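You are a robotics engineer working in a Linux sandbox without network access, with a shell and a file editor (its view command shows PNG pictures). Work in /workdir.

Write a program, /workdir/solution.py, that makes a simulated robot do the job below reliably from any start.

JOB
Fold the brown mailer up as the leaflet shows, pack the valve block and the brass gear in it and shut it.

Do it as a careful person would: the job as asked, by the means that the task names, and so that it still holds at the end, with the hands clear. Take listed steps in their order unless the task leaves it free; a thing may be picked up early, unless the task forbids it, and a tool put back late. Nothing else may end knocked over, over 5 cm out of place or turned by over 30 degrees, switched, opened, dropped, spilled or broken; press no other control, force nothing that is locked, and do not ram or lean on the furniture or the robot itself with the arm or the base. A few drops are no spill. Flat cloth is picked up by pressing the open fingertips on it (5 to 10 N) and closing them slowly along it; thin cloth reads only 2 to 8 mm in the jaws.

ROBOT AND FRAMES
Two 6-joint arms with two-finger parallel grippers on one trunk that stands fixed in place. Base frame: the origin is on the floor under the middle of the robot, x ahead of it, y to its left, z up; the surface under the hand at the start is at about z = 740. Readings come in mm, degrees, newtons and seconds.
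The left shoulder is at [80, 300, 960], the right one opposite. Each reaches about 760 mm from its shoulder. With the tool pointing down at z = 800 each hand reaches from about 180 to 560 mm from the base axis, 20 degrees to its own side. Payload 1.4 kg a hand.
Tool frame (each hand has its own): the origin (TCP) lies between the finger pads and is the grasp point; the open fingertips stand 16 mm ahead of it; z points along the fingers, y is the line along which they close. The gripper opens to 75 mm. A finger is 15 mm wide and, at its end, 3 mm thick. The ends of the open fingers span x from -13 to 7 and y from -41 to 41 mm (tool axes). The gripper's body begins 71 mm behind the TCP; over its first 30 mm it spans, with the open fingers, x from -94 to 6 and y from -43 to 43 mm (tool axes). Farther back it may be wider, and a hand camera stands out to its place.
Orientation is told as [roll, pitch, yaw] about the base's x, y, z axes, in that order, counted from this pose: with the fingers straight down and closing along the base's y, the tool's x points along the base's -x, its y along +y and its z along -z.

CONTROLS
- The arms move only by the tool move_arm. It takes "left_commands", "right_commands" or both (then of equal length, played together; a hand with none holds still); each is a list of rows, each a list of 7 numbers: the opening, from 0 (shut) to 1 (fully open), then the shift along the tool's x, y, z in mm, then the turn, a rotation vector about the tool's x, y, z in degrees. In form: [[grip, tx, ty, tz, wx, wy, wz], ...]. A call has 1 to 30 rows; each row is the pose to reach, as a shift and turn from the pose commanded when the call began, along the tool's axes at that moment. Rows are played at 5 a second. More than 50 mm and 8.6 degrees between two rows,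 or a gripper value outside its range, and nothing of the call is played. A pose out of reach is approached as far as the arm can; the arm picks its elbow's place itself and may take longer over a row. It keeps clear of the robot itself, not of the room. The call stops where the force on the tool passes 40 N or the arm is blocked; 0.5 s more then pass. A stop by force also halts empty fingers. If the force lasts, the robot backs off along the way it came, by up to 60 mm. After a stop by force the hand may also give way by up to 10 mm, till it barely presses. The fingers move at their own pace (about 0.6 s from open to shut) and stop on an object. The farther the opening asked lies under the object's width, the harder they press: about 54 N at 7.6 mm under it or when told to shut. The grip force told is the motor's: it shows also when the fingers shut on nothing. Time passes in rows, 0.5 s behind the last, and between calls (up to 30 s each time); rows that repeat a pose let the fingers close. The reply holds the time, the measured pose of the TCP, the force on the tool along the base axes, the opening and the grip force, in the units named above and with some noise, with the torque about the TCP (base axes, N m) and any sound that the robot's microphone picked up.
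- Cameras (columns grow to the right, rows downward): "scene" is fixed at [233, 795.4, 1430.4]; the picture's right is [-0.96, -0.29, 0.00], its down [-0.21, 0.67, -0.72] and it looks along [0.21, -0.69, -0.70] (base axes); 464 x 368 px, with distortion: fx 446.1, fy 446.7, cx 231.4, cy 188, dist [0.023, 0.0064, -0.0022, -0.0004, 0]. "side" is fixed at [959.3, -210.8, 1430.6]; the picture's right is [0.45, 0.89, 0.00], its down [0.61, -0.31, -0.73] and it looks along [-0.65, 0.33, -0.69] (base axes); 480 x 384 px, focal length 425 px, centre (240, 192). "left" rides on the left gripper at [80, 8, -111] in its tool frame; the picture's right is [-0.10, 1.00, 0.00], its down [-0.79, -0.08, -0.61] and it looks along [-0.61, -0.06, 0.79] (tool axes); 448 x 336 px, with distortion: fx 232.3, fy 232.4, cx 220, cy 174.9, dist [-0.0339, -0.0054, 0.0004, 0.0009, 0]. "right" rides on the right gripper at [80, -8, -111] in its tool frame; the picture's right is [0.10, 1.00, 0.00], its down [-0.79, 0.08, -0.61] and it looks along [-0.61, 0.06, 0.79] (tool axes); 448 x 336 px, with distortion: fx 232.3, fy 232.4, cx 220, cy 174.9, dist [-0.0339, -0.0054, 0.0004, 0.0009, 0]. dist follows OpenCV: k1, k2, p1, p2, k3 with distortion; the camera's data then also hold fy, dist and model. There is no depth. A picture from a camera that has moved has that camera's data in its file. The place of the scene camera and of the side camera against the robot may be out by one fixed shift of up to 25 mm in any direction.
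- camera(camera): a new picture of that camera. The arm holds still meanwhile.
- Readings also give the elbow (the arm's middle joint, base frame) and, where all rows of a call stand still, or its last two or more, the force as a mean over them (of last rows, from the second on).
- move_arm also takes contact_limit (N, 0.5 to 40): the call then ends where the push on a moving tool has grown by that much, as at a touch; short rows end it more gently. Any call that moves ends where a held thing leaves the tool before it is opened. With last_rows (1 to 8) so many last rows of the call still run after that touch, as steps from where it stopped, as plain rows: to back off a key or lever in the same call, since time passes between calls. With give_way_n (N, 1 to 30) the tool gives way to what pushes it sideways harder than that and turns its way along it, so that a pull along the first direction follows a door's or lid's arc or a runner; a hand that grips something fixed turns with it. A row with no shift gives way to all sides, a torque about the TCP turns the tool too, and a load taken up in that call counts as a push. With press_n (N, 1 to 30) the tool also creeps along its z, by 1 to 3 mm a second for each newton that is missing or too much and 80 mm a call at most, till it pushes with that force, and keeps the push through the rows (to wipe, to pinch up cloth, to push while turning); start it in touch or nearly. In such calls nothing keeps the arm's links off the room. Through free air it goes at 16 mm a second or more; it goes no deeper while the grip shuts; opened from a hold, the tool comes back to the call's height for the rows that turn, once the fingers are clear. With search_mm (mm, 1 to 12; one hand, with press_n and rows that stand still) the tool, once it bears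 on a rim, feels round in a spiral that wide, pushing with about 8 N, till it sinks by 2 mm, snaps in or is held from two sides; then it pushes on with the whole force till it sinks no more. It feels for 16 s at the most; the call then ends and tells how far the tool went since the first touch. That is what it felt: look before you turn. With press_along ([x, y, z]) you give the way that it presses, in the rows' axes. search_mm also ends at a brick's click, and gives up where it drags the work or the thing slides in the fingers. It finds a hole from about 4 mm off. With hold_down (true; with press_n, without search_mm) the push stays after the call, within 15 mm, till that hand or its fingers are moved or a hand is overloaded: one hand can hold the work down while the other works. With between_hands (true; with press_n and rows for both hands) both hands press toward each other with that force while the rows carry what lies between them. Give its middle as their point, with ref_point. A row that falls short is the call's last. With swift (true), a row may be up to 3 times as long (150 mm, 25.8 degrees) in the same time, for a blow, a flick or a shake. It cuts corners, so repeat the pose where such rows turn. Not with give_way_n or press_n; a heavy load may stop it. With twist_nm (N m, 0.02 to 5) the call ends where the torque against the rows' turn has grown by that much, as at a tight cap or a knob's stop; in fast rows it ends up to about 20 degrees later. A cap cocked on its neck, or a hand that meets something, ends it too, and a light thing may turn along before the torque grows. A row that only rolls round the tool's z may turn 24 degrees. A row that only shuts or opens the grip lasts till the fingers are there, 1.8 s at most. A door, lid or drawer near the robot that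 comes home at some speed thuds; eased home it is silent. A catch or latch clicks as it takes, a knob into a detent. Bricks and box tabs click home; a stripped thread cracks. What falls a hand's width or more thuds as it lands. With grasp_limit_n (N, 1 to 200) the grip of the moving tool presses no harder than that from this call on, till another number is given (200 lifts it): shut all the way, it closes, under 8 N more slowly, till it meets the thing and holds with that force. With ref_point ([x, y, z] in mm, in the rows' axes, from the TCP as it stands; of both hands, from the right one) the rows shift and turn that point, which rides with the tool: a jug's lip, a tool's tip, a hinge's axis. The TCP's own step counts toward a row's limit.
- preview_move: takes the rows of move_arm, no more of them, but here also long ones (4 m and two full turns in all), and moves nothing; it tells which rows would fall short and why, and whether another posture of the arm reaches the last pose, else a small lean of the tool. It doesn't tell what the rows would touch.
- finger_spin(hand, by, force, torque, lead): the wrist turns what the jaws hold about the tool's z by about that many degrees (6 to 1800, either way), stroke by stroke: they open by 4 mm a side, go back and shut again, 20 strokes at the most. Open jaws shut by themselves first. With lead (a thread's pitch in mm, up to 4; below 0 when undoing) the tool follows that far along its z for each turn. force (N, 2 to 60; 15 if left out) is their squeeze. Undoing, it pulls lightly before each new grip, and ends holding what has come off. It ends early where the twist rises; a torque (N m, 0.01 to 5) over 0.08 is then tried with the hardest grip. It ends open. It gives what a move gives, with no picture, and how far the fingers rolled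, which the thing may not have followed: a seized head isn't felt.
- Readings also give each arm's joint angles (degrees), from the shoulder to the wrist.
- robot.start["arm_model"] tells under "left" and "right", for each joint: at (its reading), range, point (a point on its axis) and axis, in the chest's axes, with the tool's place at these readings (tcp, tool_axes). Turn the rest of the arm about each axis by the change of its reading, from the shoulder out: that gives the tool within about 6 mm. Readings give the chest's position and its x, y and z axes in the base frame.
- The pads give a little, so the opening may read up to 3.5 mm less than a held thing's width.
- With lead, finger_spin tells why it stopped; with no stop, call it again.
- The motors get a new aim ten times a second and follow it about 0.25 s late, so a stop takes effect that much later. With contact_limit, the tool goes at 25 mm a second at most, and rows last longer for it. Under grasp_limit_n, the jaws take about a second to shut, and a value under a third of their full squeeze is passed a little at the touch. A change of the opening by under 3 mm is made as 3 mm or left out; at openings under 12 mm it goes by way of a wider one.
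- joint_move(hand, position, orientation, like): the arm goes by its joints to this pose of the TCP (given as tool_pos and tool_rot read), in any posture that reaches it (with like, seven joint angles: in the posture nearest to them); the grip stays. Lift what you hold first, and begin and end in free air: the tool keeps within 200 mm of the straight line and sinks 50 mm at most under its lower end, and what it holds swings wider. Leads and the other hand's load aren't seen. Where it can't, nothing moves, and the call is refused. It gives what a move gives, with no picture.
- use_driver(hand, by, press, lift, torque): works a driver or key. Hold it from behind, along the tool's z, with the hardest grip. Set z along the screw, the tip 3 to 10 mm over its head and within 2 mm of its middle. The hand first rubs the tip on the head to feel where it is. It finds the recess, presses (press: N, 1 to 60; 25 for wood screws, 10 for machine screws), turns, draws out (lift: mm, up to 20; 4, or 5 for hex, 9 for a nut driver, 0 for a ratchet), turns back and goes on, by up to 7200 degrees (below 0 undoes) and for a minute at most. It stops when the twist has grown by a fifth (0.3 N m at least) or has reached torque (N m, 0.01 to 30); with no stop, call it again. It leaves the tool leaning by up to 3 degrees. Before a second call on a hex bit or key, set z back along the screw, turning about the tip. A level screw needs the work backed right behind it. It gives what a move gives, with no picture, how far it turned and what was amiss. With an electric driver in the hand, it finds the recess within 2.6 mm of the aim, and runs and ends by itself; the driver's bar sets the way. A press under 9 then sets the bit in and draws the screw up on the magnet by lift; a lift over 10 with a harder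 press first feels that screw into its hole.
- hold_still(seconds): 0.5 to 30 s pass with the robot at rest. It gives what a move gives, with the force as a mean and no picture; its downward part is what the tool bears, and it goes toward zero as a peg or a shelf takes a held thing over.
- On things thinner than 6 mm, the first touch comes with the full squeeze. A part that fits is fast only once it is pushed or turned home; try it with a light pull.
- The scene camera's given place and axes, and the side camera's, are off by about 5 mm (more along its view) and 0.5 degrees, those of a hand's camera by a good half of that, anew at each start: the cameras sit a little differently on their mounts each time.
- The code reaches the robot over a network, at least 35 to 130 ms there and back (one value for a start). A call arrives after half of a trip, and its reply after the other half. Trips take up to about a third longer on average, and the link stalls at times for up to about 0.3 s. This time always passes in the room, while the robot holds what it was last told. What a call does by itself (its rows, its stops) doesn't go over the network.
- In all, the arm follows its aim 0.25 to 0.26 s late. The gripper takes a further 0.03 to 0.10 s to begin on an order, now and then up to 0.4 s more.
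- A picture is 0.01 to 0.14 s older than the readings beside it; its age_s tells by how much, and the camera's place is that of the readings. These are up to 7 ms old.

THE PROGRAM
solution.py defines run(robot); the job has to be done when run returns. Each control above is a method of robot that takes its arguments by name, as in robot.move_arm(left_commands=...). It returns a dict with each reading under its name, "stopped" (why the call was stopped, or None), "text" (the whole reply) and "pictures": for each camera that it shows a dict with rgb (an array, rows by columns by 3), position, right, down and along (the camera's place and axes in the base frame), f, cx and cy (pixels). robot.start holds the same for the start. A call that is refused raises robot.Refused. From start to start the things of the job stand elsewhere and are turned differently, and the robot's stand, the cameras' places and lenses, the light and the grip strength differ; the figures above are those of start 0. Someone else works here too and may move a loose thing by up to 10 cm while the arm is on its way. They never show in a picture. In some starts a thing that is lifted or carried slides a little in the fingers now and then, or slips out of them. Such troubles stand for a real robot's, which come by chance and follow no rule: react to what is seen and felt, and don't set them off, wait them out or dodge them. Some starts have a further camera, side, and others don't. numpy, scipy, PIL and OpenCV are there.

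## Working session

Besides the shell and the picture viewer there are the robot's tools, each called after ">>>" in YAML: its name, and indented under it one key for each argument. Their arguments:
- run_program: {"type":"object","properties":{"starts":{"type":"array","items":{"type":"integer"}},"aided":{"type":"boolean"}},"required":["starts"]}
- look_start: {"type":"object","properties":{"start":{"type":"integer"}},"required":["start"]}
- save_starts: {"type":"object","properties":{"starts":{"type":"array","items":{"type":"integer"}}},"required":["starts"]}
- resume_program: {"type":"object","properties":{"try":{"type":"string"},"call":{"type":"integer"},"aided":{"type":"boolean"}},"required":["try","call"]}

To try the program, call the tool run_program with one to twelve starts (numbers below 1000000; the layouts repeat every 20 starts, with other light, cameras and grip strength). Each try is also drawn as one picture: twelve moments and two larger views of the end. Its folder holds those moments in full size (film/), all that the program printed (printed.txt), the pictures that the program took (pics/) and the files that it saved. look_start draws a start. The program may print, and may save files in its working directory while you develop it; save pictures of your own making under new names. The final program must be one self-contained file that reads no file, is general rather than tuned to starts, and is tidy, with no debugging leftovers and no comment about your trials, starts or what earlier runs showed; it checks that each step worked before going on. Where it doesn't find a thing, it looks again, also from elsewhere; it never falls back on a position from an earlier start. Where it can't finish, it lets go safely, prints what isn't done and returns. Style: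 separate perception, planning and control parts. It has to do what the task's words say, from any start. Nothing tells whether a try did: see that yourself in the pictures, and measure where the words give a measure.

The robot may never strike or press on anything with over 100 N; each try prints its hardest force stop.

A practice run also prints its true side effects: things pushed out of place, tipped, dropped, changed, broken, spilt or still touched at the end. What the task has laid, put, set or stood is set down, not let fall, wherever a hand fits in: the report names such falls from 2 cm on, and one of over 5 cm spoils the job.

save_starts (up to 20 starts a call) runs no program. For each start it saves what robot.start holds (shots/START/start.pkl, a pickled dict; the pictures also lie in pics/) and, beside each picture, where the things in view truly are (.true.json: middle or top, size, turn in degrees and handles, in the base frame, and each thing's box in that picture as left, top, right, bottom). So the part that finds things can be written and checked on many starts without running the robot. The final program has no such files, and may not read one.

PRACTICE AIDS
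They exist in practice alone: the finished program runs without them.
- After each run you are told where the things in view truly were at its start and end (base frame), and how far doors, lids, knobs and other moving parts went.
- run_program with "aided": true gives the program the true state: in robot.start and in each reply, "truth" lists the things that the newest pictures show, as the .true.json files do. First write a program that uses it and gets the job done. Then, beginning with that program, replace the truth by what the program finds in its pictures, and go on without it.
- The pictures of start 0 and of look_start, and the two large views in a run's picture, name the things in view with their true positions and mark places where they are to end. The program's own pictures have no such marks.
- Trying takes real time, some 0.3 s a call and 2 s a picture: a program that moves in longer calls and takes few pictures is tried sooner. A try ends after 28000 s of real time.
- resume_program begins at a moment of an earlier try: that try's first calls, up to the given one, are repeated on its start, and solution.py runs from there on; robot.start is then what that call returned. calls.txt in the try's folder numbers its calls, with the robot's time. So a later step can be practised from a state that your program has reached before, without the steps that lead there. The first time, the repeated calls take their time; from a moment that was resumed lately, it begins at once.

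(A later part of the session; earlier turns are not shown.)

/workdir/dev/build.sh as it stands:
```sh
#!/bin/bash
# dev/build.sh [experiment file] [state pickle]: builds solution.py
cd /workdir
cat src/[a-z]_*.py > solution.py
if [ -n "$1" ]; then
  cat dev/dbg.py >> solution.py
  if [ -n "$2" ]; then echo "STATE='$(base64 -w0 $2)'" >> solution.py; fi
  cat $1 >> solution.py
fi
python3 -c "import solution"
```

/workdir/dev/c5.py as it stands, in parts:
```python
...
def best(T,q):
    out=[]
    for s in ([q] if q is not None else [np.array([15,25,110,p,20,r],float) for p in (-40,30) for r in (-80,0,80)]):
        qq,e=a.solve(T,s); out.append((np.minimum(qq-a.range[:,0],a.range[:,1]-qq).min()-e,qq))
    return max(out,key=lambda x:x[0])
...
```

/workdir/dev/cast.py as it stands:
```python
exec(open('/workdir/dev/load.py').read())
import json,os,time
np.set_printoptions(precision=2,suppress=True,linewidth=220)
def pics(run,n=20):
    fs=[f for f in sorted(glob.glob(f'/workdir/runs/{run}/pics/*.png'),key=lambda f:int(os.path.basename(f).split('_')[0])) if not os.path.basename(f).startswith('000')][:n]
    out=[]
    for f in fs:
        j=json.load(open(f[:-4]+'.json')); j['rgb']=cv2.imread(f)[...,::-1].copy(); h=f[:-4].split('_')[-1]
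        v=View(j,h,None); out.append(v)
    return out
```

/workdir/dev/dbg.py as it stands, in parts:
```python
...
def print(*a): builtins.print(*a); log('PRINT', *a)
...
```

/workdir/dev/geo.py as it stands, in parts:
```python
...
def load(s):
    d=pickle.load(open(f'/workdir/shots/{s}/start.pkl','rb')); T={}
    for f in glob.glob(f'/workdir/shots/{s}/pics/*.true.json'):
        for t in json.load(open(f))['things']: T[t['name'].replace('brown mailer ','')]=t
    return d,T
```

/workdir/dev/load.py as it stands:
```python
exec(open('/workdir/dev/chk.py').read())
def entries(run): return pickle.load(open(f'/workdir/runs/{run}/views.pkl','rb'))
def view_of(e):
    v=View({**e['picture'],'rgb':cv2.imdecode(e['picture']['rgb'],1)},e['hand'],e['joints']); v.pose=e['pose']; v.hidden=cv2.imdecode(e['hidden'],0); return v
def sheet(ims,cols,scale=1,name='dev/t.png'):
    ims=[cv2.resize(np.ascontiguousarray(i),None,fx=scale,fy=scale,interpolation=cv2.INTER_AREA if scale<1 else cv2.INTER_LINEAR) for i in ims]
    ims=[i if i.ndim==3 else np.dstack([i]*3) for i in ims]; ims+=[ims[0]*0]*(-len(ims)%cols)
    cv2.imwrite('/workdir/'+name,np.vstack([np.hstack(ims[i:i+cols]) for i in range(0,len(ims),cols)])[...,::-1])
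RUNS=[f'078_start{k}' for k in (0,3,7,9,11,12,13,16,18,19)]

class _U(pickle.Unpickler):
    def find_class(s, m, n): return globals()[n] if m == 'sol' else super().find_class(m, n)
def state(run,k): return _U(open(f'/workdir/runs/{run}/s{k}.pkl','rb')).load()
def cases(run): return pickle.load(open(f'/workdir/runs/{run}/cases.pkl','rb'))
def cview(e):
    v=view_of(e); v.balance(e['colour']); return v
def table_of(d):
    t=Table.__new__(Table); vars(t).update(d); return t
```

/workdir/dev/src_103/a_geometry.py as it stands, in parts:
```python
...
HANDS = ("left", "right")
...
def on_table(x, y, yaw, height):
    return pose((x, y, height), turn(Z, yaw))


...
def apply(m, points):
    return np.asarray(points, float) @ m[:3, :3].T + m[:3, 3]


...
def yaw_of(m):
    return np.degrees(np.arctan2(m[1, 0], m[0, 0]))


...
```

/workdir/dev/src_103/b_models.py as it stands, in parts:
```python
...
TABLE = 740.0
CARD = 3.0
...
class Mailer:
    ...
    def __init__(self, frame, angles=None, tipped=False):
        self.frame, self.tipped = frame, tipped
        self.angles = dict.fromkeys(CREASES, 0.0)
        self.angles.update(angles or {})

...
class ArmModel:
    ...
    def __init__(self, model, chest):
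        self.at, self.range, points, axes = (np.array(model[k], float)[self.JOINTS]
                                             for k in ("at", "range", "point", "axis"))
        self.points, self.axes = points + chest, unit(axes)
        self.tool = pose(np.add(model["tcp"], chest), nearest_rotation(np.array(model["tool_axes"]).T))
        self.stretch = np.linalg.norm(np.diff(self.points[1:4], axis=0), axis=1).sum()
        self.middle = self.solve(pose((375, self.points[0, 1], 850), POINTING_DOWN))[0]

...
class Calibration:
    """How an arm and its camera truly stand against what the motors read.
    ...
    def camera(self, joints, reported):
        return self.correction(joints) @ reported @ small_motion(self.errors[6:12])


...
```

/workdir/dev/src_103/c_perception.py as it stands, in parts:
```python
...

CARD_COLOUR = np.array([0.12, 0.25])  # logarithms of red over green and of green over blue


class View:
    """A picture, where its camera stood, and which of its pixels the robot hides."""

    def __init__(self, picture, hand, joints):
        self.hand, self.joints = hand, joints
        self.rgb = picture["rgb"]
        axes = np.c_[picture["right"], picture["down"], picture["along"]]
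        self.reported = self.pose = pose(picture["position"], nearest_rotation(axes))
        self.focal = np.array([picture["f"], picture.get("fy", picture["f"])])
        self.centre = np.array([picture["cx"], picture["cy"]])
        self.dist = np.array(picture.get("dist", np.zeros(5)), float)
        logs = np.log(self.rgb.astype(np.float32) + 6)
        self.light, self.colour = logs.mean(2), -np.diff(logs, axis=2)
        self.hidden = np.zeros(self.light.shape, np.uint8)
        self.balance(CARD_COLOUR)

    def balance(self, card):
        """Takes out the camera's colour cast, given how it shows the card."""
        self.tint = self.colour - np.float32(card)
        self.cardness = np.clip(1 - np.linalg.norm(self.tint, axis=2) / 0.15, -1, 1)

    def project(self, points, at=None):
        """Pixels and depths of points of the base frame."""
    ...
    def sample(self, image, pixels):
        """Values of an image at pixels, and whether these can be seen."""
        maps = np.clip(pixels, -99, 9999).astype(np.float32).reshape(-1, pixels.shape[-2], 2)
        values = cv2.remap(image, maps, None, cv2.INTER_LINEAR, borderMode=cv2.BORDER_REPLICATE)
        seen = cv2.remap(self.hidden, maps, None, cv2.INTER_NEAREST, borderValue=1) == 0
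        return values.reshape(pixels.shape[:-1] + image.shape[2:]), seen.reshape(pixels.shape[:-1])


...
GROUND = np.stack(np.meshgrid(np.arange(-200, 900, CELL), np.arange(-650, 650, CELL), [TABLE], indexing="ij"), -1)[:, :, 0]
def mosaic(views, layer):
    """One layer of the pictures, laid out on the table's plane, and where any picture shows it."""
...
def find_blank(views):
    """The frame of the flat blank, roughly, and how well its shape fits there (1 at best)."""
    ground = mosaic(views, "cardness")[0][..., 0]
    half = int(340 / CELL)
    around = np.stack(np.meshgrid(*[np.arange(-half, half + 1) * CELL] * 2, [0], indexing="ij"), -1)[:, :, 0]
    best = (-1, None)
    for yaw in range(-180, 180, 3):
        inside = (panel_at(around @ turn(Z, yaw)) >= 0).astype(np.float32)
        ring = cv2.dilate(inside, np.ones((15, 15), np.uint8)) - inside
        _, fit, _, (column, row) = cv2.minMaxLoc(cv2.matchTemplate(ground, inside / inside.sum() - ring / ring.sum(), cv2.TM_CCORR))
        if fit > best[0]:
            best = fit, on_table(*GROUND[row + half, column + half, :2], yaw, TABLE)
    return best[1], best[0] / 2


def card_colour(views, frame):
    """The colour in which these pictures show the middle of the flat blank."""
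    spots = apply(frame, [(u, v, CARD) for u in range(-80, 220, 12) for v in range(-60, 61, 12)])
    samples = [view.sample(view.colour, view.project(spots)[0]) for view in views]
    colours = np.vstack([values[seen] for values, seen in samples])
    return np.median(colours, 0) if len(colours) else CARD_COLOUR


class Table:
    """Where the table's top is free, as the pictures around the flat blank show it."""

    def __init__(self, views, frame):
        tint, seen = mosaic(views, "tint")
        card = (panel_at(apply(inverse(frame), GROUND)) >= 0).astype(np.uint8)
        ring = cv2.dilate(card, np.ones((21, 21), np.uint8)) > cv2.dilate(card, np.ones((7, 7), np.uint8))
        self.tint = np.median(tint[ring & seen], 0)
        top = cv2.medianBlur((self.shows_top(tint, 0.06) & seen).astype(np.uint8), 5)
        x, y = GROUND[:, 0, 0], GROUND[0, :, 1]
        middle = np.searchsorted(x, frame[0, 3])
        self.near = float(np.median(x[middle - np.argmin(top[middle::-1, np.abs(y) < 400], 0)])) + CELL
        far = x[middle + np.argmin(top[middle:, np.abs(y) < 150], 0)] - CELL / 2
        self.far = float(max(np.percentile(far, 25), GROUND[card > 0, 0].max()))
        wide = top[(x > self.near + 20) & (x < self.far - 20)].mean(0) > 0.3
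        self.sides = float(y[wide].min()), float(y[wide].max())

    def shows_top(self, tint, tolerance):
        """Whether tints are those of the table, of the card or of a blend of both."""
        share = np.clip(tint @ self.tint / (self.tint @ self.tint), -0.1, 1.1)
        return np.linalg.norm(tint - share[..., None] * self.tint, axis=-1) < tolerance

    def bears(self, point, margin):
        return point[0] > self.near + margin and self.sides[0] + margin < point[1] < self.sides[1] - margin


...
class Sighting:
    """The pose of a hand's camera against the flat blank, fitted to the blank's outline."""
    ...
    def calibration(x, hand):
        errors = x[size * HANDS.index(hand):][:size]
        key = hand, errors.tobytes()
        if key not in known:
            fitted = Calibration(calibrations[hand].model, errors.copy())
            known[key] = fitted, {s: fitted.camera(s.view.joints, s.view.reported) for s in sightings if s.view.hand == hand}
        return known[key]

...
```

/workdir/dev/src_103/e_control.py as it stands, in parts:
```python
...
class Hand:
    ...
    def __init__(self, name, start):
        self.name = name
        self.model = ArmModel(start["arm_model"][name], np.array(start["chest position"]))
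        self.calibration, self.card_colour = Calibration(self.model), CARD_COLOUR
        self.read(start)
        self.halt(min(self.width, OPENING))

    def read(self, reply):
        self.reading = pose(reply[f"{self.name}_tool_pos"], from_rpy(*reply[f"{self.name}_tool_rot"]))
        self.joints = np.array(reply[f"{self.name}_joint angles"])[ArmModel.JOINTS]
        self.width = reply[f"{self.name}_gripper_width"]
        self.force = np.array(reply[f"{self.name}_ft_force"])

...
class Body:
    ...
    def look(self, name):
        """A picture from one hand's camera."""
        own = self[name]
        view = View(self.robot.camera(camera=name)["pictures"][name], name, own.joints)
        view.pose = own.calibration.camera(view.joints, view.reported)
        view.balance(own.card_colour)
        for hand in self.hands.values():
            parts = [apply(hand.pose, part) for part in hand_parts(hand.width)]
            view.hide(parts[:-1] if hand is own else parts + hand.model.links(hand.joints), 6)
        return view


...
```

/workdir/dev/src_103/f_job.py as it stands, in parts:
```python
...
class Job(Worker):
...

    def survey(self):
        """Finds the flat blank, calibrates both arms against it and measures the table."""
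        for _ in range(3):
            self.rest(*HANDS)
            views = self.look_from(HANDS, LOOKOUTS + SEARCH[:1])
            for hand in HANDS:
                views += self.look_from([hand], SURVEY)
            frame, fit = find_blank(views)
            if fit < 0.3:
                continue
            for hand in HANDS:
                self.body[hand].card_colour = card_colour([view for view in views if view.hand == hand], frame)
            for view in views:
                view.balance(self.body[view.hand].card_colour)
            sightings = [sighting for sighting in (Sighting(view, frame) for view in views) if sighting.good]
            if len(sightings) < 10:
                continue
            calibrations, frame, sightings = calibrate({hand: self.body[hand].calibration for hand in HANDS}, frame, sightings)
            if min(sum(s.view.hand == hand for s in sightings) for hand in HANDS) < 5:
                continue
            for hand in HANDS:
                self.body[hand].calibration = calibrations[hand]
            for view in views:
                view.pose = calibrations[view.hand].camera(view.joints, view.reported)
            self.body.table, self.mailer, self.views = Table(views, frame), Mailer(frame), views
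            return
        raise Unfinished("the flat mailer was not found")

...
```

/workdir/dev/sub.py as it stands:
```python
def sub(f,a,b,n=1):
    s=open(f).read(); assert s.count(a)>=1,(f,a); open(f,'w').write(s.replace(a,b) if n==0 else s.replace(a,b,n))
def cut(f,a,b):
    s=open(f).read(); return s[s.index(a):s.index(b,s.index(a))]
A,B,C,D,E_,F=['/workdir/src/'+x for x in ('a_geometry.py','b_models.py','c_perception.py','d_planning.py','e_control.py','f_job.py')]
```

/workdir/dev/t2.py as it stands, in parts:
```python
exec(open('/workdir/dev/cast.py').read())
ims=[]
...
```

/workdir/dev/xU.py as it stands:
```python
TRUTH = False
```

View /workdir/pics/casts.png

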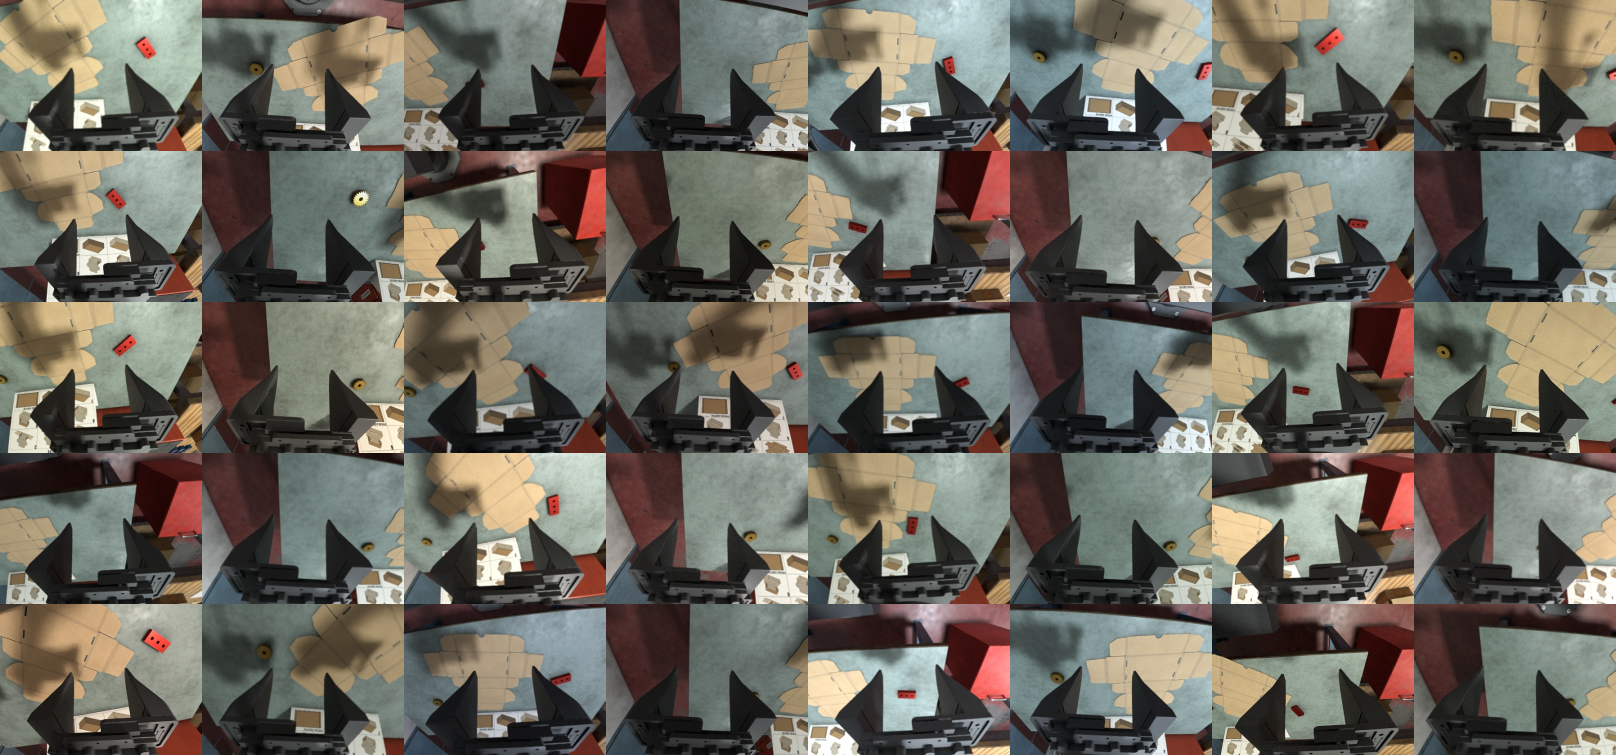

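```bash
cd /workdir && cat dev/sub.py && cat > dev/e1.py <<'E'
exec(open('dev/sub.py').read())
sub(C,'''CARD_COLOUR = np.array([0.12, 0.25])  # logarithms of red over green and of green over blue


class View:
    """A picture, where its camera stood, and which of its pixels the robot hides."""
''','''class View:
    """A picture, where its camera stood, and which of its pixels the robot hides.

    Colours are the logarithms of red over green and of green over blue; tints are counted from the card's colour.
    """
''')
sub(C,'''        self.hidden = np.zeros(self.light.shape, np.uint8)
        self.balance(CARD_COLOUR)

    def balance(self, card):
        """Takes out the camera's colour cast, given how it shows the card."""
        self.tint = self.colour - np.float32(card)
        self.cardness = np.clip(1 - np.linalg.norm(self.tint, axis=2) / 0.15, -1, 1)
''','''        self.hidden = np.zeros(self.light.shape, np.uint8)
        self.balance(card)

    def balance(self, card):
        """Takes out the camera's colour cast, given how it shows the card."""
        self.tint = self.colour - np.float32(card)
        self.cardness = np.clip(1 - np.linalg.norm(self.tint, axis=2) / 0.15, -1, 1)
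''')
sub(C,'''    def __init__(self, picture, hand, joints):''','''    def __init__(self, picture, hand, joints, card):''')
sub(C,'''def card_colour(views, frame):
    """The colour in which these pictures show the middle of the flat blank."""
    spots = apply(frame, [(u, v, CARD) for u in range(-80, 220, 12) for v in range(-60, 61, 12)])
    samples = [view.sample(view.colour, view.project(spots)[0]) for view in views]
    colours = np.vstack([values[seen] for values, seen in samples])
    return np.median(colours, 0) if len(colours) else CARD_COLOUR
''','''def prevailing_colours(views):
    colours = np.vstack([view.colour[view.hidden == 0] for view in views])
    counts, bins, _ = np.histogram2d(*colours.T, 100, [(-1, 1)] * 2)
    counts = cv2.GaussianBlur(counts, (0, 0), 1)
    return bins[np.argwhere((counts == cv2.dilate(counts, np.ones((7, 7)))) & (counts >= 0.03 * counts.max()))] + 0.01


def card_colour(views):
    """How one camera shows the card: of the colours that prevail in its pictures, that which has the shape of the flat blank."""
    fits = []
    for colour in prevailing_colours(views):
        for view in views:
            view.balance(colour)
        fits.append((*find_blank(views), colour))
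    frame, _, colour = max(fits, key=lambda fit: fit[1])
    spots = apply(frame, [(u, v, CARD) for u in range(-80, 220, 12) for v in range(-60, 61, 12)])
    samples = [view.sample(view.colour, view.project(spots)[0]) for view in views]
    return np.median(np.vstack([colour] + [values[seen] for values, seen in samples]), 0)
''')
sub(E_,'''Calibration(self.model), CARD_COLOUR''','''Calibration(self.model), np.zeros(2)''')
sub(E_,'''["pictures"][name], name, own.joints)
        view.pose = own.calibration.camera(view.joints, view.reported)
        view.balance(own.card_colour)
''','''["pictures"][name], name, own.joints, own.card_colour)
        view.pose = own.calibration.camera(view.joints, view.reported)
''')
sub(F,'''            frame, fit = find_blank(views)
            if fit < 0.3:
                continue
            for hand in HANDS:
                self.body[hand].card_colour = card_colour([view for view in views if view.hand == hand], frame)
            for view in views:
                view.balance(self.body[view.hand].card_colour)
''','''            for hand in HANDS:
                self.body[hand].card_colour = card_colour([view for view in views if view.hand == hand])
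            for view in views:
                view.balance(self.body[view.hand].card_colour)
            frame, fit = find_blank(views)
            if fit < 0.3:
                continue
''')
sub('dev/load.py',"e['hand'],e['joints']);","e['hand'],e['joints'],(.12,.25));")
sub('dev/cast.py',"View(j,h,None)","View(j,h,None,(.12,.25))")
E
python3 dev/e1.py; cat > dev/t1.py <<'E'
exec(open('/workdir/dev/cast.py').read())
rng=np.random.default_rng(0)
def test(tag,V):
    t=time.time(); o=tag
    for h in HANDS:
        W=[v for v in V if v.hand==h]; n=len(prevailing_colours(W)); c=card_colour(W)
        fs=[]
        for k in prevailing_colours(W):
            for v in W: v.balance(k)
            fs.append(find_blank(W)[1])
        for v in W: v.balance(c)
        o+=f' | {h[0]} card={c} fits={np.sort(fs)[::-1][:3]} n={n}'
    f,fit=find_blank(V)
    print(o,f'{f[:2,3]} {yaw_of(f):.0f} fit={fit:.2f} good={sum(Sighting(v,f).good for v in V)}')
for s in (40,42,43,44,45,49,50,52,55,57): test(str(s),pics(f'103_start{s}'))
for r in RUNS:
    E=entries(r)[:20]; G={h:np.exp(rng.uniform(-.17,.17,3)) for h in HANDS}; V=[]
    for e in E:
        v=view_of(e); w=View({**e['picture'],'rgb':np.clip(v.rgb*G[e['hand']],0,255).astype(np.uint8)},e['hand'],e['joints'],(0,0)); w.hidden=v.hidden; V.append(w)
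    test(r,V)
E
python3 dev/t1.py
```

```text
def sub(f,a,b,n=1):
    s=open(f).read(); assert s.count(a)>=1,(f,a); open(f,'w').write(s.replace(a,b) if n==0 else s.replace(a,b,n))
def cut(f,a,b):
    s=open(f).read(); return s[s.index(a):s.index(b,s.index(a))]
A,B,C,D,E_,F=['/workdir/src/'+x for x in ('a_geometry.py','b_models.py','c_perception.py','d_planning.py','e_control.py','f_job.py')]
40 | l card=[0.15 0.26] fits=[0.72 0.27 0.14] n=4 | r card=[0.1  0.23] fits=[0.61 0.31 0.18] n=4 [344. 102.] 21 fit=0.69 good=19
42 | l card=[0.1  0.22] fits=[0.61 0.29 0.17] n=3 | r card=[0.31 0.34] fits=[0.72 0.33 0.19] n=3 [316. -30.] -12 fit=0.73 good=20
43 | l card=[0.13 0.34] fits=[0.59 0.25 0.13] n=4 | r card=[0.07 0.26] fits=[0.62 0.28 0.16] n=3 [268. 138.] -3 fit=0.62 good=17
44 | l card=[0.1  0.28] fits=[0.74 0.3  0.14] n=4 | r card=[0.13 0.3 ] fits=[0.55 0.26] n=2 [252. 130.] 6 fit=0.73 good=18
45 | l card=[0.14 0.24] fits=[0.54 0.21 0.19] n=4 | r card=[0.18 0.28] fits=[0.67 0.3  0.21] n=4 [368. 122.] -6 fit=0.62 good=20
49 | l card=[0.11 0.22] fits=[0.48 0.31] n=2 | r card=[0.12 0.25] fits=[0.74 0.26 0.15] n=3 [ 304. -118.] 27 fit=0.71 good=17
50 | l card=[0.14 0.26] fits=[0.7  0.24 0.15] n=4 | r card=[0.12 0.23] fits=[0.72 0.31 0.19] n=4 [376. -34.] -6 fit=0.75 good=20
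52 | l card=[0.13 0.23] fits=[0.7  0.26 0.25] n=5 | r card=[0.14 0.24] fits=[0.74 0.3  0.27] n=4 [412.  70.] 6 fit=0.69 good=20
55 | l card=[0.14 0.3 ] fits=[0.75 0.28 0.21] n=5 | r card=[0.12 0.3 ] fits=[0.69 0.33 0.2 ] n=4 [372. 166.] -27 fit=0.73 good=18
57 | l card=[0.15 0.26] fits=[0.71 0.26 0.18] n=5 | r card=[0.14 0.26] fits=[0.71 0.35 0.19] n=4 [376.   6.] -9 fit=0.77 good=20
078_start0 | l card=[0.22 0.31] fits=[0.82 0.31 0.18] n=4 | r card=[-0.19  0.18] fits=[0.57 0.34 0.14] n=3 [340. 102.] 21 fit=0.75 good=19
078_start3 | l card=[0.09 0.3 ] fits=[0.58 0.3  0.13] n=3 | r card=[0.12 0.49] fits=[0.67 0.28 0.13] n=4 [256. 134.] -3 fit=0.64 good=18
078_start7 | l card=[0.4  0.06] fits=[0.42 0.32] n=2 | r card=[-0.07  0.38] fits=[0.68 0.32] n=2 [360. -90.] 3 fit=0.71 good=20
078_start9 | l card=[0.07 0.36] fits=[0.44 0.31] n=2 | r card=[-0.04  0.25] fits=[0.69 0.34] n=2 [ 304. -118.] 30 fit=0.68 good=19
078_start11 | l card=[0.19 0.08] fits=[0.57 0.3  0.14] n=3 | r card=[0.25 0.3 ] fits=[0.58 0.33] n=2 [332.  26.] -18 fit=0.69 good=20
078_start12 | l card=[0.18 0.26] fits=[0.74 0.32 0.25] n=5 | r card=[0.17 0.28] fits=[0.79 0.39 0.26] n=4 [412.  74.] 6 fit=0.71 good=18
078_start13 | l card=[-0.01  0.24] fits=[0.66 0.31 0.18] n=4 | r card=[0.05 0.35] fits=[0.68 0.29 0.17] n=3 [264.  66.] 30 fit=0.71 good=18
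078_start16 | l card=[0.2  0.23] fits=[0.44 0.31 0.16] n=3 | r card=[0.35 0.13] fits=[0.62 0.32] n=2 [268. -46.] -36 fit=0.69 good=19
078_start18 | l card=[-0.1   0.29] fits=[0.68 0.31 0.22] n=4 | r card=[-0.04  0.55] fits=[0.78 0.33 0.26] n=3 [432.  74.] 6 fit=0.73 good=18
078_start19 | l card=[0.2 0.2] fits=[0.78 0.35 0.23] n=5 | r card=[0.29 0.33] fits=[0.49 0.34 0.21] n=3 [408. 174.] -33 fit=0.74 good=17
```

```bash
cd /workdir && cat > dev/e1.py <<'E'
exec(open('dev/sub.py').read())
sub(C,'''        _, fit, _, (column, row) = cv2.minMaxLoc(cv2.matchTemplate(ground, inside / inside.sum() - ring / ring.sum(), cv2.TM_CCORR))
''','''        within, outside = (cv2.matchTemplate(ground, area / area.sum(), cv2.TM_CCORR) for area in (inside, ring))
        _, fit, _, (column, row) = cv2.minMaxLoc(np.sqrt(np.maximum(within, 0) * np.maximum(-outside, 0)))
''')
sub(C,'''            best = fit, on_table(*GROUND[row + half, column + half, :2], yaw, TABLE)
    return best[1], best[0] / 2
''','''            best = on_table(*GROUND[row + half, column + half, :2], yaw, TABLE), fit
    return best
''')
sub(C,'''    best = (-1, None)
''','''    best = None, -1
''')
sub(C,'''        if fit > best[0]:
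''','''        if fit > best[1]:
''')
E
cp src/c_perception.py /tmp/c_before.py; python3 dev/e1.py; python3 dev/t1.py
```

```text
40 | l card=[0.15 0.26] fits=[0.71 0.18 0.1 ] n=4 | r card=[0.1  0.23] fits=[0.61 0.21 0.17] n=4 [344. 102.] 21 fit=0.69 good=19
42 | l card=[0.1  0.22] fits=[0.58 0.21 0.16] n=3 | r card=[0.31 0.34] fits=[0.72 0.3  0.18] n=3 [316. -30.] -12 fit=0.73 good=20
43 | l card=[0.13 0.34] fits=[0.59 0.2  0.13] n=4 | r card=[0.07 0.25] fits=[0.62 0.2  0.15] n=3 [268. 138.] -3 fit=0.62 good=17
44 | l card=[0.1  0.28] fits=[0.74 0.16 0.14] n=4 | r card=[0.13 0.3 ] fits=[0.54 0.15] n=2 [252. 130.] 6 fit=0.73 good=18
45 | l card=[0.14 0.24] fits=[0.53 0.18 0.13] n=4 | r card=[0.18 0.28] fits=[0.67 0.25 0.17] n=4 [368. 122.] -6 fit=0.62 good=20
49 | l card=[0.11 0.22] fits=[0.45 0.21] n=2 | r card=[0.12 0.25] fits=[0.74 0.15 0.1 ] n=3 [ 304. -118.] 27 fit=0.71 good=17
50 | l card=[0.14 0.26] fits=[0.7  0.24 0.15] n=4 | r card=[0.12 0.23] fits=[0.72 0.23 0.17] n=4 [376. -34.] -6 fit=0.75 good=20
52 | l card=[0.13 0.23] fits=[0.69 0.16 0.12] n=5 | r card=[0.14 0.24] fits=[0.73 0.23 0.21] n=4 [412.  70.] 6 fit=0.68 good=20
55 | l card=[0.14 0.3 ] fits=[0.74 0.22 0.14] n=5 | r card=[0.12 0.3 ] fits=[0.69 0.25 0.2 ] n=4 [372. 166.] -27 fit=0.73 good=18
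57 | l card=[0.15 0.26] fits=[0.71 0.2  0.15] n=5 | r card=[0.14 0.26] fits=[0.71 0.25 0.18] n=4 [376.   6.] -9 fit=0.77 good=20
078_start0 | l card=[0.22 0.31] fits=[0.82 0.24 0.18] n=4 | r card=[-0.19  0.18] fits=[0.55 0.19 0.  ] n=3 [340. 102.] 21 fit=0.75 good=19
078_start3 | l card=[0.09 0.3 ] fits=[0.57 0.27 0.  ] n=3 | r card=[0.12 0.49] fits=[0.67 0.26 0.13] n=4 [260. 134.] -3 fit=0.63 good=18
078_start7 | l card=[0.4  0.06] fits=[0.34 0.16] n=2 | r card=[-0.07  0.38] fits=[0.66 0.31] n=2 [360. -90.] 3 fit=0.71 good=20
078_start9 | l card=[0.07 0.36] fits=[0.34 0.24] n=2 | r card=[-0.04  0.25] fits=[0.67 0.22] n=2 [ 304. -118.] 30 fit=0.67 good=19
078_start11 | l card=[0.19 0.08] fits=[0.53 0.28 0.  ] n=3 | r card=[0.25 0.3 ] fits=[0.55 0.3 ] n=2 [332.  26.] -18 fit=0.69 good=20
078_start12 | l card=[0.18 0.26] fits=[0.74 0.27 0.24] n=5 | r card=[0.17 0.28] fits=[0.79 0.21 0.19] n=4 [412.  74.] 6 fit=0.71 good=18
078_start13 | l card=[-0.01  0.24] fits=[0.65 0.25 0.18] n=4 | r card=[0.05 0.35] fits=[0.68 0.26 0.16] n=3 [264.  66.] 30 fit=0.71 good=18
078_start16 | l card=[0.2  0.23] fits=[0.4  0.23 0.16] n=3 | r card=[0.35 0.13] fits=[0.61 0.31] n=2 [268. -46.] -36 fit=0.69 good=19
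078_start18 | l card=[-0.1   0.29] fits=[0.67 0.29 0.  ] n=4 | r card=[-0.04  0.55] fits=[0.78 0.21 0.  ] n=3 [432.  74.] 6 fit=0.73 good=18
078_start19 | l card=[0.2 0.2] fits=[0.78 0.25 0.23] n=5 | r card=[0.29 0.33] fits=[0.41 0.28 0.  ] n=3 [408. 174.] -33 fit=0.74 good=17
```

```bash
cd /workdir && cp /tmp/c_before.py src/c_perception.py && cat > dev/e1.py <<'E'
exec(open('dev/sub.py').read())
sub(C,cut(C,'def prevailing_colours','class Table'),'''def browner_colour(views):
    """Of the two colours that prevail in front of the robot, the table's and the card's, the browner one."""
    colours, seen = mosaic(views, "colour")
    ahead = (np.abs(GROUND[..., :2] - (400, 0)) < (150, 350)).all(2)
    counts, bins, _ = np.histogram2d(*colours[seen & ahead].T, 100, [(-1, 1)] * 2)
    counts = cv2.GaussianBlur(counts, (0, 0), 1)
    peaks = np.argsort(counts * (counts == cv2.dilate(counts, np.ones((11, 11)))), None)[-2:]
    return max(bins[np.transpose(np.unravel_index(peaks, counts.shape))] + 0.01, key=sum)


def blank_colour(views, frame):
    """The colour in which these pictures show the middle of the flat blank."""
    spots = apply(frame, [(u, v, CARD) for u in range(-80, 220, 12) for v in range(-60, 61, 12)])
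    samples = [view.sample(view.colour, view.project(spots)[0]) for view in views]
    colours = np.vstack([values[seen] for values, seen in samples])
    return np.median(colours, 0) if len(colours) else browner_colour(views)


''')
sub(F,'''            for hand in HANDS:
                self.body[hand].card_colour = card_colour([view for view in views if view.hand == hand])
            for view in views:
                view.balance(self.body[view.hand].card_colour)
            frame, fit = find_blank(views)
            if fit < 0.3:
                continue
''','''            self.balance(views, browner_colour)
            frame, fit = find_blank(views)
            if fit < 0.3:
                continue
            self.balance(views, lambda own: blank_colour(own, frame))
''')
sub(F,'''    def survey(self):''','''    def balance(self, views, card_colour):
        """Takes out each camera's own colour cast, by the colour of the card in its pictures."""
        for hand in HANDS:
            self.body[hand].card_colour = card_colour([view for view in views if view.hand == hand])
        for view in views:
            view.balance(self.body[view.hand].card_colour)

    def survey(self):''')
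E
python3 dev/e1.py; cat > dev/t1.py <<'E'
exec(open('/workdir/dev/cast.py').read())
rng=np.random.default_rng(0)
def test(tag,V):
    t=time.time(); o=tag
    for h in HANDS:
        W=[v for v in V if v.hand==h]; c=browner_colour(W)
        colours, seen = mosaic(W, "colour")
        ahead = (np.abs(GROUND[..., :2] - (400, 0)) < (150, 350)).all(2)
        counts = cv2.GaussianBlur(np.histogram2d(*colours[seen & ahead].T, 100, [(-1, 1)] * 2)[0], (0, 0), 1)
        pk=np.sort(counts * (counts == cv2.dilate(counts, np.ones((11, 11)))), None)[::-1][:3]
        for v in W: v.balance(c)
        o+=f' | {h[0]} card={c} peaks={pk.round()}'
    f,fit=find_blank(V)
    print(o,f'{f[:2,3]} {yaw_of(f):.0f} fit={fit:.2f} good={sum(Sighting(v,f).good for v in V)}')
for s in (40,42,43,44,45,49,50,52,55,57): test(str(s),pics(f'103_start{s}'))
for r in RUNS:
    E=entries(r)[:20]; G={h:np.exp(rng.uniform(-.17,.17,3)) for h in HANDS}; V=[]
    for e in E:
        v=view_of(e); w=View({**e['picture'],'rgb':np.clip(v.rgb*G[e['hand']],0,255).astype(np.uint8)},e['hand'],e['joints'],(0,0)); w.hidden=v.hidden; V.append(w)
    test(r,V)
E
python3 dev/t1.py
```

```text
40 | l card=[0.15 0.27] peaks=[519. 456.   0.] | r card=[0.09 0.23] peaks=[527. 502.   3.] [344. 102.] 21 fit=0.68 good=19
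42 | l card=[0.11 0.21] peaks=[649. 439.   3.] | r card=[0.31 0.33] peaks=[649. 522.  10.] [316. -30.] -12 fit=0.72 good=20
43 | l card=[0.13 0.33] peaks=[529. 402.   0.] | r card=[0.07 0.25] peaks=[835. 392.   2.] [268. 138.] -3 fit=0.61 good=17
44 | l card=[0.11 0.27] peaks=[674. 452.   3.] | r card=[0.13 0.29] peaks=[690. 479.   2.] [252. 130.] 6 fit=0.72 good=18
45 | l card=[0.15 0.25] peaks=[475. 395.   0.] | r card=[0.17 0.27] peaks=[730. 445.   2.] [368. 122.] -6 fit=0.60 good=20
49 | l card=[0.11 0.21] peaks=[630. 477.   3.] | r card=[0.13 0.25] peaks=[631. 458.   3.] [ 304. -118.] 27 fit=0.70 good=17
50 | l card=[0.15 0.25] peaks=[537. 518.   4.] | r card=[0.13 0.23] peaks=[583. 432.   4.] [376. -34.] -6 fit=0.75 good=20
52 | l card=[0.13 0.23] peaks=[524. 460.  10.] | r card=[0.15 0.25] peaks=[614. 450.   9.] [412.  70.] 6 fit=0.68 good=20
55 | l card=[0.15 0.29] peaks=[599. 490.   0.] | r card=[0.13 0.31] peaks=[793. 492.   0.] [372. 170.] -27 fit=0.72 good=18
57 | l card=[0.15 0.27] peaks=[549. 506.   8.] | r card=[0.15 0.25] peaks=[574. 553.   3.] [376.   6.] -9 fit=0.76 good=20
078_start0 | l card=[0.21 0.31] peaks=[720. 706.   5.] | r card=[-0.19  0.17] peaks=[567. 531.   1.] [340. 102.] 21 fit=0.74 good=19
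078_start3 | l card=[0.09 0.29] peaks=[701. 531.   5.] | r card=[0.13 0.49] peaks=[871. 323.   2.] [256. 138.] -3 fit=0.63 good=18
078_start7 | l card=[0.41 0.07] peaks=[747. 599.   7.] | r card=[-0.07  0.37] peaks=[697. 544.   7.] [360. -90.] 3 fit=0.71 good=20
078_start9 | l card=[0.07 0.37] peaks=[620. 608.   4.] | r card=[-0.03  0.25] peaks=[724. 605.   8.] [ 304. -118.] 30 fit=0.68 good=19
078_start11 | l card=[0.21 0.09] peaks=[608. 549.   2.] | r card=[0.25 0.29] peaks=[600. 576.   2.] [332.  26.] -18 fit=0.69 good=20
078_start12 | l card=[0.19 0.27] peaks=[659. 574.   4.] | r card=[0.17 0.29] peaks=[711. 585.  19.] [412.  74.] 6 fit=0.71 good=18
078_start13 | l card=[-0.01  0.23] peaks=[820. 561.   2.] | r card=[0.05 0.33] peaks=[764. 413.   6.] [264.  66.] 30 fit=0.70 good=18
078_start16 | l card=[0.21 0.23] peaks=[650. 607.   5.] | r card=[0.35 0.13] peaks=[643. 617.   2.] [268. -46.] -36 fit=0.69 good=19
078_start18 | l card=[-0.09  0.29] peaks=[529. 500.  11.] | r card=[-0.03  0.55] peaks=[730. 522.  15.] [432.  74.] 6 fit=0.73 good=18
078_start19 | l card=[0.19 0.19] peaks=[620. 603.   8.] | r card=[0.29 0.33] peaks=[636. 604.  17.] [408. 174.] -33 fit=0.73 good=17
```

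```bash
cd /workdir && cat > dev/e1.py <<'E'
exec(open('dev/sub.py').read())
sub(C,cut(C,'def browner_colour','class Table'),'''def card_colour(views):
    """How one camera shows the card: the browner of the two colours that prevail where the flat blank lies on the table."""
    colours, seen = mosaic(views, "colour")
    colours = colours[seen & (np.abs(GROUND[..., :2] - (400, 0)) < (150, 350)).all(2)]
    counts, bins, _ = np.histogram2d(*colours.T, 100, [(-1, 1)] * 2)
    counts = cv2.GaussianBlur(counts, (0, 0), 1)
    peaks = np.argsort(counts * (counts == cv2.dilate(counts, np.ones((11, 11)))), None)[-2:]
    brown = max(bins[np.transpose(np.unravel_index(peaks, counts.shape))] + 0.01, key=sum)
    return np.median(np.vstack([brown, colours[np.linalg.norm(colours - brown, axis=1) < 0.08]]), 0)


''')
sub(F,cut(F,'    def balance(self','    def survey'),'')
sub(F,'''            self.balance(views, browner_colour)
''','''            for hand in HANDS:
                self.body[hand].card_colour = card_colour([view for view in views if view.hand == hand])
            for view in views:
                view.balance(self.body[view.hand].card_colour)
''')
sub(F,'''            self.balance(views, lambda own: blank_colour(own, frame))
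''','')
E
python3 dev/e1.py; sed -i 's/browner_colour/card_colour/' dev/t1.py; python3 dev/t1.py | head -10 | sed 's/peaks=[^]]*]//g'; dev/build.sh dev/xU.py; sed -n 260,501p src/e_control.py
```

```text
40 | l card=[0.15 0.26]  | r card=[0.1  0.22]  [344. 102.] 21 fit=0.68 good=19
42 | l card=[0.11 0.22]  | r card=[0.31 0.34]  [316. -30.] -12 fit=0.73 good=20
43 | l card=[0.13 0.34]  | r card=[0.07 0.25]  [268. 138.] -3 fit=0.61 good=17
44 | l card=[0.1  0.27]  | r card=[0.13 0.29]  [252. 130.] 6 fit=0.73 good=18
45 | l card=[0.14 0.24]  | r card=[0.18 0.28]  [368. 122.] -6 fit=0.62 good=20
49 | l card=[0.11 0.22]  | r card=[0.12 0.25]  [ 304. -118.] 27 fit=0.71 good=17
50 | l card=[0.15 0.26]  | r card=[0.12 0.23]  [376. -34.] -6 fit=0.75 good=20
52 | l card=[0.14 0.23]  | r card=[0.14 0.24]  [412.  70.] 6 fit=0.69 good=20
55 | l card=[0.14 0.29]  | r card=[0.12 0.3 ]  [372. 170.] -27 fit=0.73 good=18
57 | l card=[0.15 0.26]  | r card=[0.14 0.25]  [376.   6.] -9 fit=0.77 good=20
                back = 10 * Z - 70 * arm.pose[:3, 2]
                self.edge_away(hand, 0 * Z)
                self.edge_away(hand, back, back * (0, 1, 1), 20 * X + 50 * aside + 50 * Z, 50 * aside)
                rise = max(TABLE + 150 - arm.pose[2, 3], 0) * Z
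                self.edge_away(hand, rise, rise + 60 * aside)
            self.rest(hand)

    # ---- sliding the mailer

    def slide_blank(self, goal):
        """The tabs give the better purchase, but may lie near the items. The notches rise with the back wall."""
        purchases = [BETWEEN_TABS] + ([NOTCH] if self.mailer.angles["back"] < 5 else [])
        for purchase in purchases[::1 if abs(self.mailer.frame[1, 3]) < 80 else -1]:
            paths = {hand: sliding(hand, self.body[hand].model, self.body.table, purchase, self.mailer.frame, goal) for hand in HANDS}
            if None not in paths.values():
                break
        else:
            raise Trouble("the hands can't reach the mailer")
        for part, pace in ((slice(2), BRISK), (slice(2, -1), dict(step=7)), (slice(-1, None), BRISK)):
            self.body.follow({hand: path[part] for hand, path in paths.items()}, **pace)

    def slide_box(self, hand, goal):
        """One hand takes the front wall and slides the box to a frame."""
        self.hold_front_wall(hand, 0)
        self.body.move(hand, *[placed(hand, between(self.mailer.frame, goal, share), [on_front_wall(0)])[0] for share in (0.5, 1, 1)])
        self.mailer = Mailer(goal, self.mailer.angles)
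        self.let_go(hand)

    # ---- front and back walls, ears

    def lift_edge(self, hand, flap, angle):
        """Catches the edge of a flap that lies flat, and lifts it till it stays raised."""
        self.travel(hand, flap.way(flap.length + 6, 55, across=15), flap.way(flap.length + 6, 20))
        self.move(hand, *flap.catching(), step=4)
        self.move(hand, *lift_path(flap, angle), step=7)
        self.move(hand, *release_path(flap, angle))
        self.travel(hand, self.here(hand).shifted(8 * flap.outward + (0, 20, 40)))

    def lift_by_ear(self, hand):
        path = ear_lift_path(hand, self.body[hand].model, self.body.table, self.mailer.frame)
        if path is None:
            raise Trouble("the hand can't reach the back wall's ear")
        self.travel(hand, *path[:2])
        self.move(hand, path[2], *[path[3]] * 5, grasp_limit_n=200)
        self.move(hand, *path[4:], path[-1], *slack(path[:6:-1]))
        self.move(hand, *[self.here(hand)._replace(opening=62)] * 3)
        self.travel(hand, withdrawn(self.here(hand), 70))

    def push_lid(self, hand, to):
        path = sweep(at_back_wall, max(self.mailer.angles["back"] - 12, 9), to)
        entry = slack(path)[0]
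        self.travel(hand, entry.shifted((-30, 130, 40)), entry.shifted((-6, 100, 0)))
        self.move(hand, entry, *path[1:], path[-1])
        self.move(hand, *slack(sweep(at_back_wall, to, sprung_back(to) - 8)))
        self.travel(hand, self.here(hand).shifted((0, 100, 0)), self.here(hand).shifted((-30, 130, 20)))

    def push_front_wall(self, hand):
        """Folds the front wall nearly onto the floor, so that it springs back to upright."""
        start = self.mailer.angles["front"]
        entry = slack([at_front_wall(start)])[0]
        self.travel(hand, entry.shifted((-10, 0, 90)), entry.shifted((-10, 0, 15)))
        self.move(hand, entry.shifted(-10 * X), entry, *sweep(at_front_wall, start, 132))
        for angle in range(137, 162, 4):
            self.move(hand, at_front_wall(angle - 2), at_front_wall(angle))
            if np.linalg.norm(self.body[hand].force) > (22 if angle > 155 else 30):
                break
        self.move(hand, *slack(sweep(at_front_wall, angle, 80)))
        self.travel(hand, self.here(hand).shifted((0, 10, 70)))

    def nudge_front_wall(self, hand):
        path = sweep(nudging_front_wall, min(self.mailer.angles["front"] - 15, 55), 96)
        self.travel(hand, withdrawn(path[0], 70).shifted(30 * Z), withdrawn(path[0], 10).shifted(15 * Z))
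        self.move(hand, *path, path[-1])
        self.move(hand, *slack(path[::-3]), withdrawn(slack(path)[1], 60))

    def fold_ear(self, hand, wall, to=170):
        def way_at(angle):
            return at_ear(wall, stands - np.interp(angle, (110, 160), (0, 10 if wall == "front" else 4)), angle)

        stands, start = self.mailer.angles[wall], self.mailer.angles[f"{hand} {wall} ear"]
        entry = slack([way_at(start)])[0]
        behind = -(18 if wall == "front" else 12) * ear_pose(wall, stands, start)[:3, 2]
        self.travel(hand, withdrawn(entry, 90).shifted(behind + 30 * Z), withdrawn(entry, 35).shifted(behind))
        self.move(hand, entry.shifted(behind), entry, *sweep(way_at, start, to), way_at(to))
        self.move(hand, *slack(sweep(way_at, to, 80)))
        self.travel(hand, withdrawn(self.here(hand), 90))

    # ---- side walls

    def hold_back_wall(self, hand):
        """Takes the back wall by its ear and turns it nearly upright."""
        start = self.mailer.angles["back"]
        self.travel(hand, on_back_ear(start, 40, 80), on_back_ear(start, 40, 40))
        self.move(hand, on_back_ear(start, 40))
        self.move(hand, *[on_back_ear(start)] * 5, grasp_limit_n=200)
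        self.turn_back_wall(hand, 76)

    def turn_back_wall(self, hand, to):
        self.move(hand, *sweep(lambda angle: on_back_ear(angle).pushing(-np.interp(angle, (40, 70), (4, 12)) * Z),
                               self.mailer.angles["back"], to))
        self.keep(hand, on_back_ear)
        self.mailer = self.mailer.folded({"back": to})

    def raise_side(self, hand):
        """Brings the side up to 105 degrees, from under it or, where it is bent further, from beside it."""
        start = sum(self.mailer.angles[f"{hand} {part}"] for part in SIDE_PARTS)
        if start < 50:
            entry = slack([at_side(8)])[0]
            self.travel(hand, withdrawn(entry, 60).shifted(40 * Z), withdrawn(entry, 35))
            self.move(hand, entry, *sweep(at_side, 8, 105))
        else:
            entry = slack([at_side(45)])[0]
            self.travel(hand, entry.shifted((0, 50, 70)), entry.shifted((0, 30, -35)))
            self.move(hand, entry.shifted((0, -30, -25)), at_side(90).shifted(-45 * Z), at_side(105).shifted(-30 * Z))

    def roll_side(self, hand):
        for start, end in ((105, 165), (165, 180), (180, 195), (195, 255)):
            self.move(hand, *sweep(at_side, start, end))

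    def seat_side(self, hand):
        """Pinches the double wall and presses it down till its tabs click."""
        for _ in range(4):
            self.move(hand, at_foot_of_side(34, 7), *[at_foot_of_side(0, 7)] * 4, *[at_foot_of_side(0)] * 3, grasp_limit_n=200, spin=2)
            if self.body[hand].width < 10.5:
                break
        if self.body[hand].width < 5.5:
            raise Trouble("the inner wall is not between the fingers")
        self.move(hand, *[at_foot_of_side(20)] * 3, on_rim(20, 5))
        self.move(hand, *[on_rim(0, 5)] * 6, grasp_limit_n=7)
        for force in (8, 14, 18, 22):
            self.move(hand, *[on_rim(0, 0, force)] * 2)
            if self.body.clicked or np.linalg.norm(self.body[hand].force) > 30:
                break
        self.move(hand, on_rim(0, 0, 8), *[on_rim(20, 0, 8)] * 3, *[on_rim(20, 0, 22)] * 3)
        self.move(hand, on_rim(24), on_rim(24, 6))

    def hold_side(self, hand):
        """One hand takes the finished double wall; the other is left free, at rest."""
        if not self.holding(hand, on_rim):
            self.free_hands()
            self.travel(hand, on_rim(24, 70), on_rim(24, 6))
            self.move(hand, on_rim(24, 3), on_rim(24, 0, 6), *[on_rim(0, 0, 14)] * 5, grasp_limit_n=25)
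            self.keep(hand, on_rim)

    # ---- items

    def take(self, item, grasp):
        """Closes on an item and lifts it a little; tells how much higher than planned the fingers hold it."""
        hand = grasp.hand
        self.body.move(hand, *[grasp.way(0)] * 6, grasp_limit_n=200)
        higher = -self.body[hand].lag[2]
        self.carry(item, hand)
        self.carry(item, hand, grasp.way(0, 22))
        return higher

    def carry(self, item, hand, *path, step=20):
        if path:
            self.body.move(hand, *path, step=step, carrying=True)
        if abs(self.body[hand].width - item.width + 1.5) > 5:
            raise Slip(f"the {item.name} is not in the fingers")

    def set_down(self, item, hand, way):
        self.carry(item, hand, way.shifted(8 * Z), way, way.pushing(-2 * Z), step=10)
        free = way._replace(opening=item.width + 12)
        self.body.move(hand, *[free] * 4, free.shifted(25 * Z))
        self.body.move(hand, withdrawn(free.shifted(65 * Z), 20), withdrawn(free.shifted(65 * Z), 70), **BRISK)

    def put_aside(self, item, grasp, parking):
        higher = self.take(item, grasp)
        self.carry(item, grasp.hand, parking.way(0, 22))
        self.set_down(item, grasp.hand, parking.way(0, higher))

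    def put_in(self, item, grasp):
        hand, frame = grasp.hand, self.mailer.frame
        down = grasp._replace(frame=frame @ pose((*item.spot, CARD))).way(0, self.take(item, grasp))
        u, out = frame[:3, 0], SIDE[hand] * frame[:3, 1]
        beside = down.shifted(-10 * u + (205 - SIDE[hand] * item.spot[1]) * out)
        self.carry(item, hand, beside.shifted(25 * Z))
        self.carry(item, hand, beside.shifted(88 * Z), down.shifted(-6 * u + 86 * Z), step=32)
        self.carry(item, hand, down.shifted(-3 * u + 40 * Z), step=10)
        self.set_down(item, hand, down)

    # ---- wings, tuck and lid

    def hold_front_wall(self, hand, force=15):
        entry = on_front_wall(36)
        self.travel(hand, entry.shifted((-10, 30, 85)), entry.shifted((0, 0, 45)))
        self.move(hand, entry, *[on_front_wall(0)] * 5, on_front_wall(0).pushing(-force * Z), grasp_limit_n=200)
        self.keep(hand, on_front_wall)
        if self.body[hand].width < 1:
            raise Trouble("the fingers missed the front wall")

    def fold_wing(self, hand):
        start = self.mailer.angles[f"{hand} wing"]
        entry = slack([at_wing(start)])[0]
        behind = -10 * lid_panel("left wing", wing=start)[:3, 2]
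        self.travel(hand, entry.shifted(behind + (-25, 105, 50)), entry.shifted(behind + (0, 55, 15)))
        self.move(hand, entry.shifted(behind), entry, *sweep(at_wing, start, 90))
        self.move(hand, *sweep(at_wing, 90, 170), *[at_wing(170)] * 2, grasp_limit_n=25)
        self.move(hand, *slack(sweep(at_wing, 170, 75, 16)))
        self.travel(hand, self.here(hand).shifted((0, 70, 25)))

    def bend_tuck(self, hand):
        start = max(self.mailer.angles["tuck"], 0)
        entry = on_tuck(start, 44).shifted(20 * X)
        self.travel(hand, withdrawn(entry, 55).shifted((-30, 30, 0)), withdrawn(entry, 45))
        self.move(hand, entry, *[on_tuck(start)] * 5, grasp_limit_n=200)
        self.move(hand, *sweep(lambda angle: on_tuck(angle).pushing((min(angle / 6, 2), 0, -8)), start, 72))
        over = sweep(lambda angle: on_tuck(angle, 22).pushing((2, 0, -5.5)), 72, 100)
        self.move(hand, *over)
        self.insist(hand, over[-1])
        self.move(hand, *sweep(lambda angle: on_tuck(angle, 22), 100, 72), on_tuck(55, 34))
        self.travel(hand, withdrawn(self.here(hand), 50))

    def crease_lid(self, hand):
        entry = over_tuck(-40)
        self.travel(hand, entry.shifted((-40, 30, 35)), entry.shifted(15 * Z))
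        self.move(hand, *sweep(over_tuck, -40, JAW_DEPTH))
        self.move(hand, *sweep(carrying_lid, 0, 52, 5))
        self.move(hand, *sweep(lambda angle: carrying_lid(angle, 40, 1), 52, 34), *[carrying_lid(34, 68, 0)] * 3)
        self.travel(hand, withdrawn(self.here(hand), 80))

    def shut_lid(self, hand):
        """Steers the tuck in behind the front wall, then presses the lid down."""
        lid, tuck = self.mailer.angles["lid"], self.mailer.angles["tuck"]
        entry = astride_lid(lid, tuck)
        self.travel(hand, entry.shifted((-20, 60, 70)), entry.shifted(45 * Z), entry.shifted(20 * Z))
        self.move(hand, entry, *[astride_lid(*stage) for stage in ((35, 88, 2), (44, 96, 3)) if stage[0] > lid])
        self.move(hand, astride_lid(max(lid, 47), 112, 3), astride_lid(max(lid, 50), 128, 4))
        for angle in (60, 68):
            self.move(hand, astride_lid(max(lid, angle - 4), 128, 5), astride_lid(max(lid, angle), 126, 6))
        self.move(hand, astride_lid(70, 100, 7), on_lid(72, 5, 65, 7), on_lid(76, -8, OPENING, 7), on_lid(80, -8, OPENING, 7))
        self.press_lid(hand)

    def press_lid(self, hand):
        for force in (8, 14):
            self.move(hand, *[on_lid(90, -8, OPENING, force)] * 3)
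        self.move(hand, self.here(hand), self.here(hand).shifted(30 * Z), step=4)
        self.travel(hand, withdrawn(self.here(hand), 110))
```

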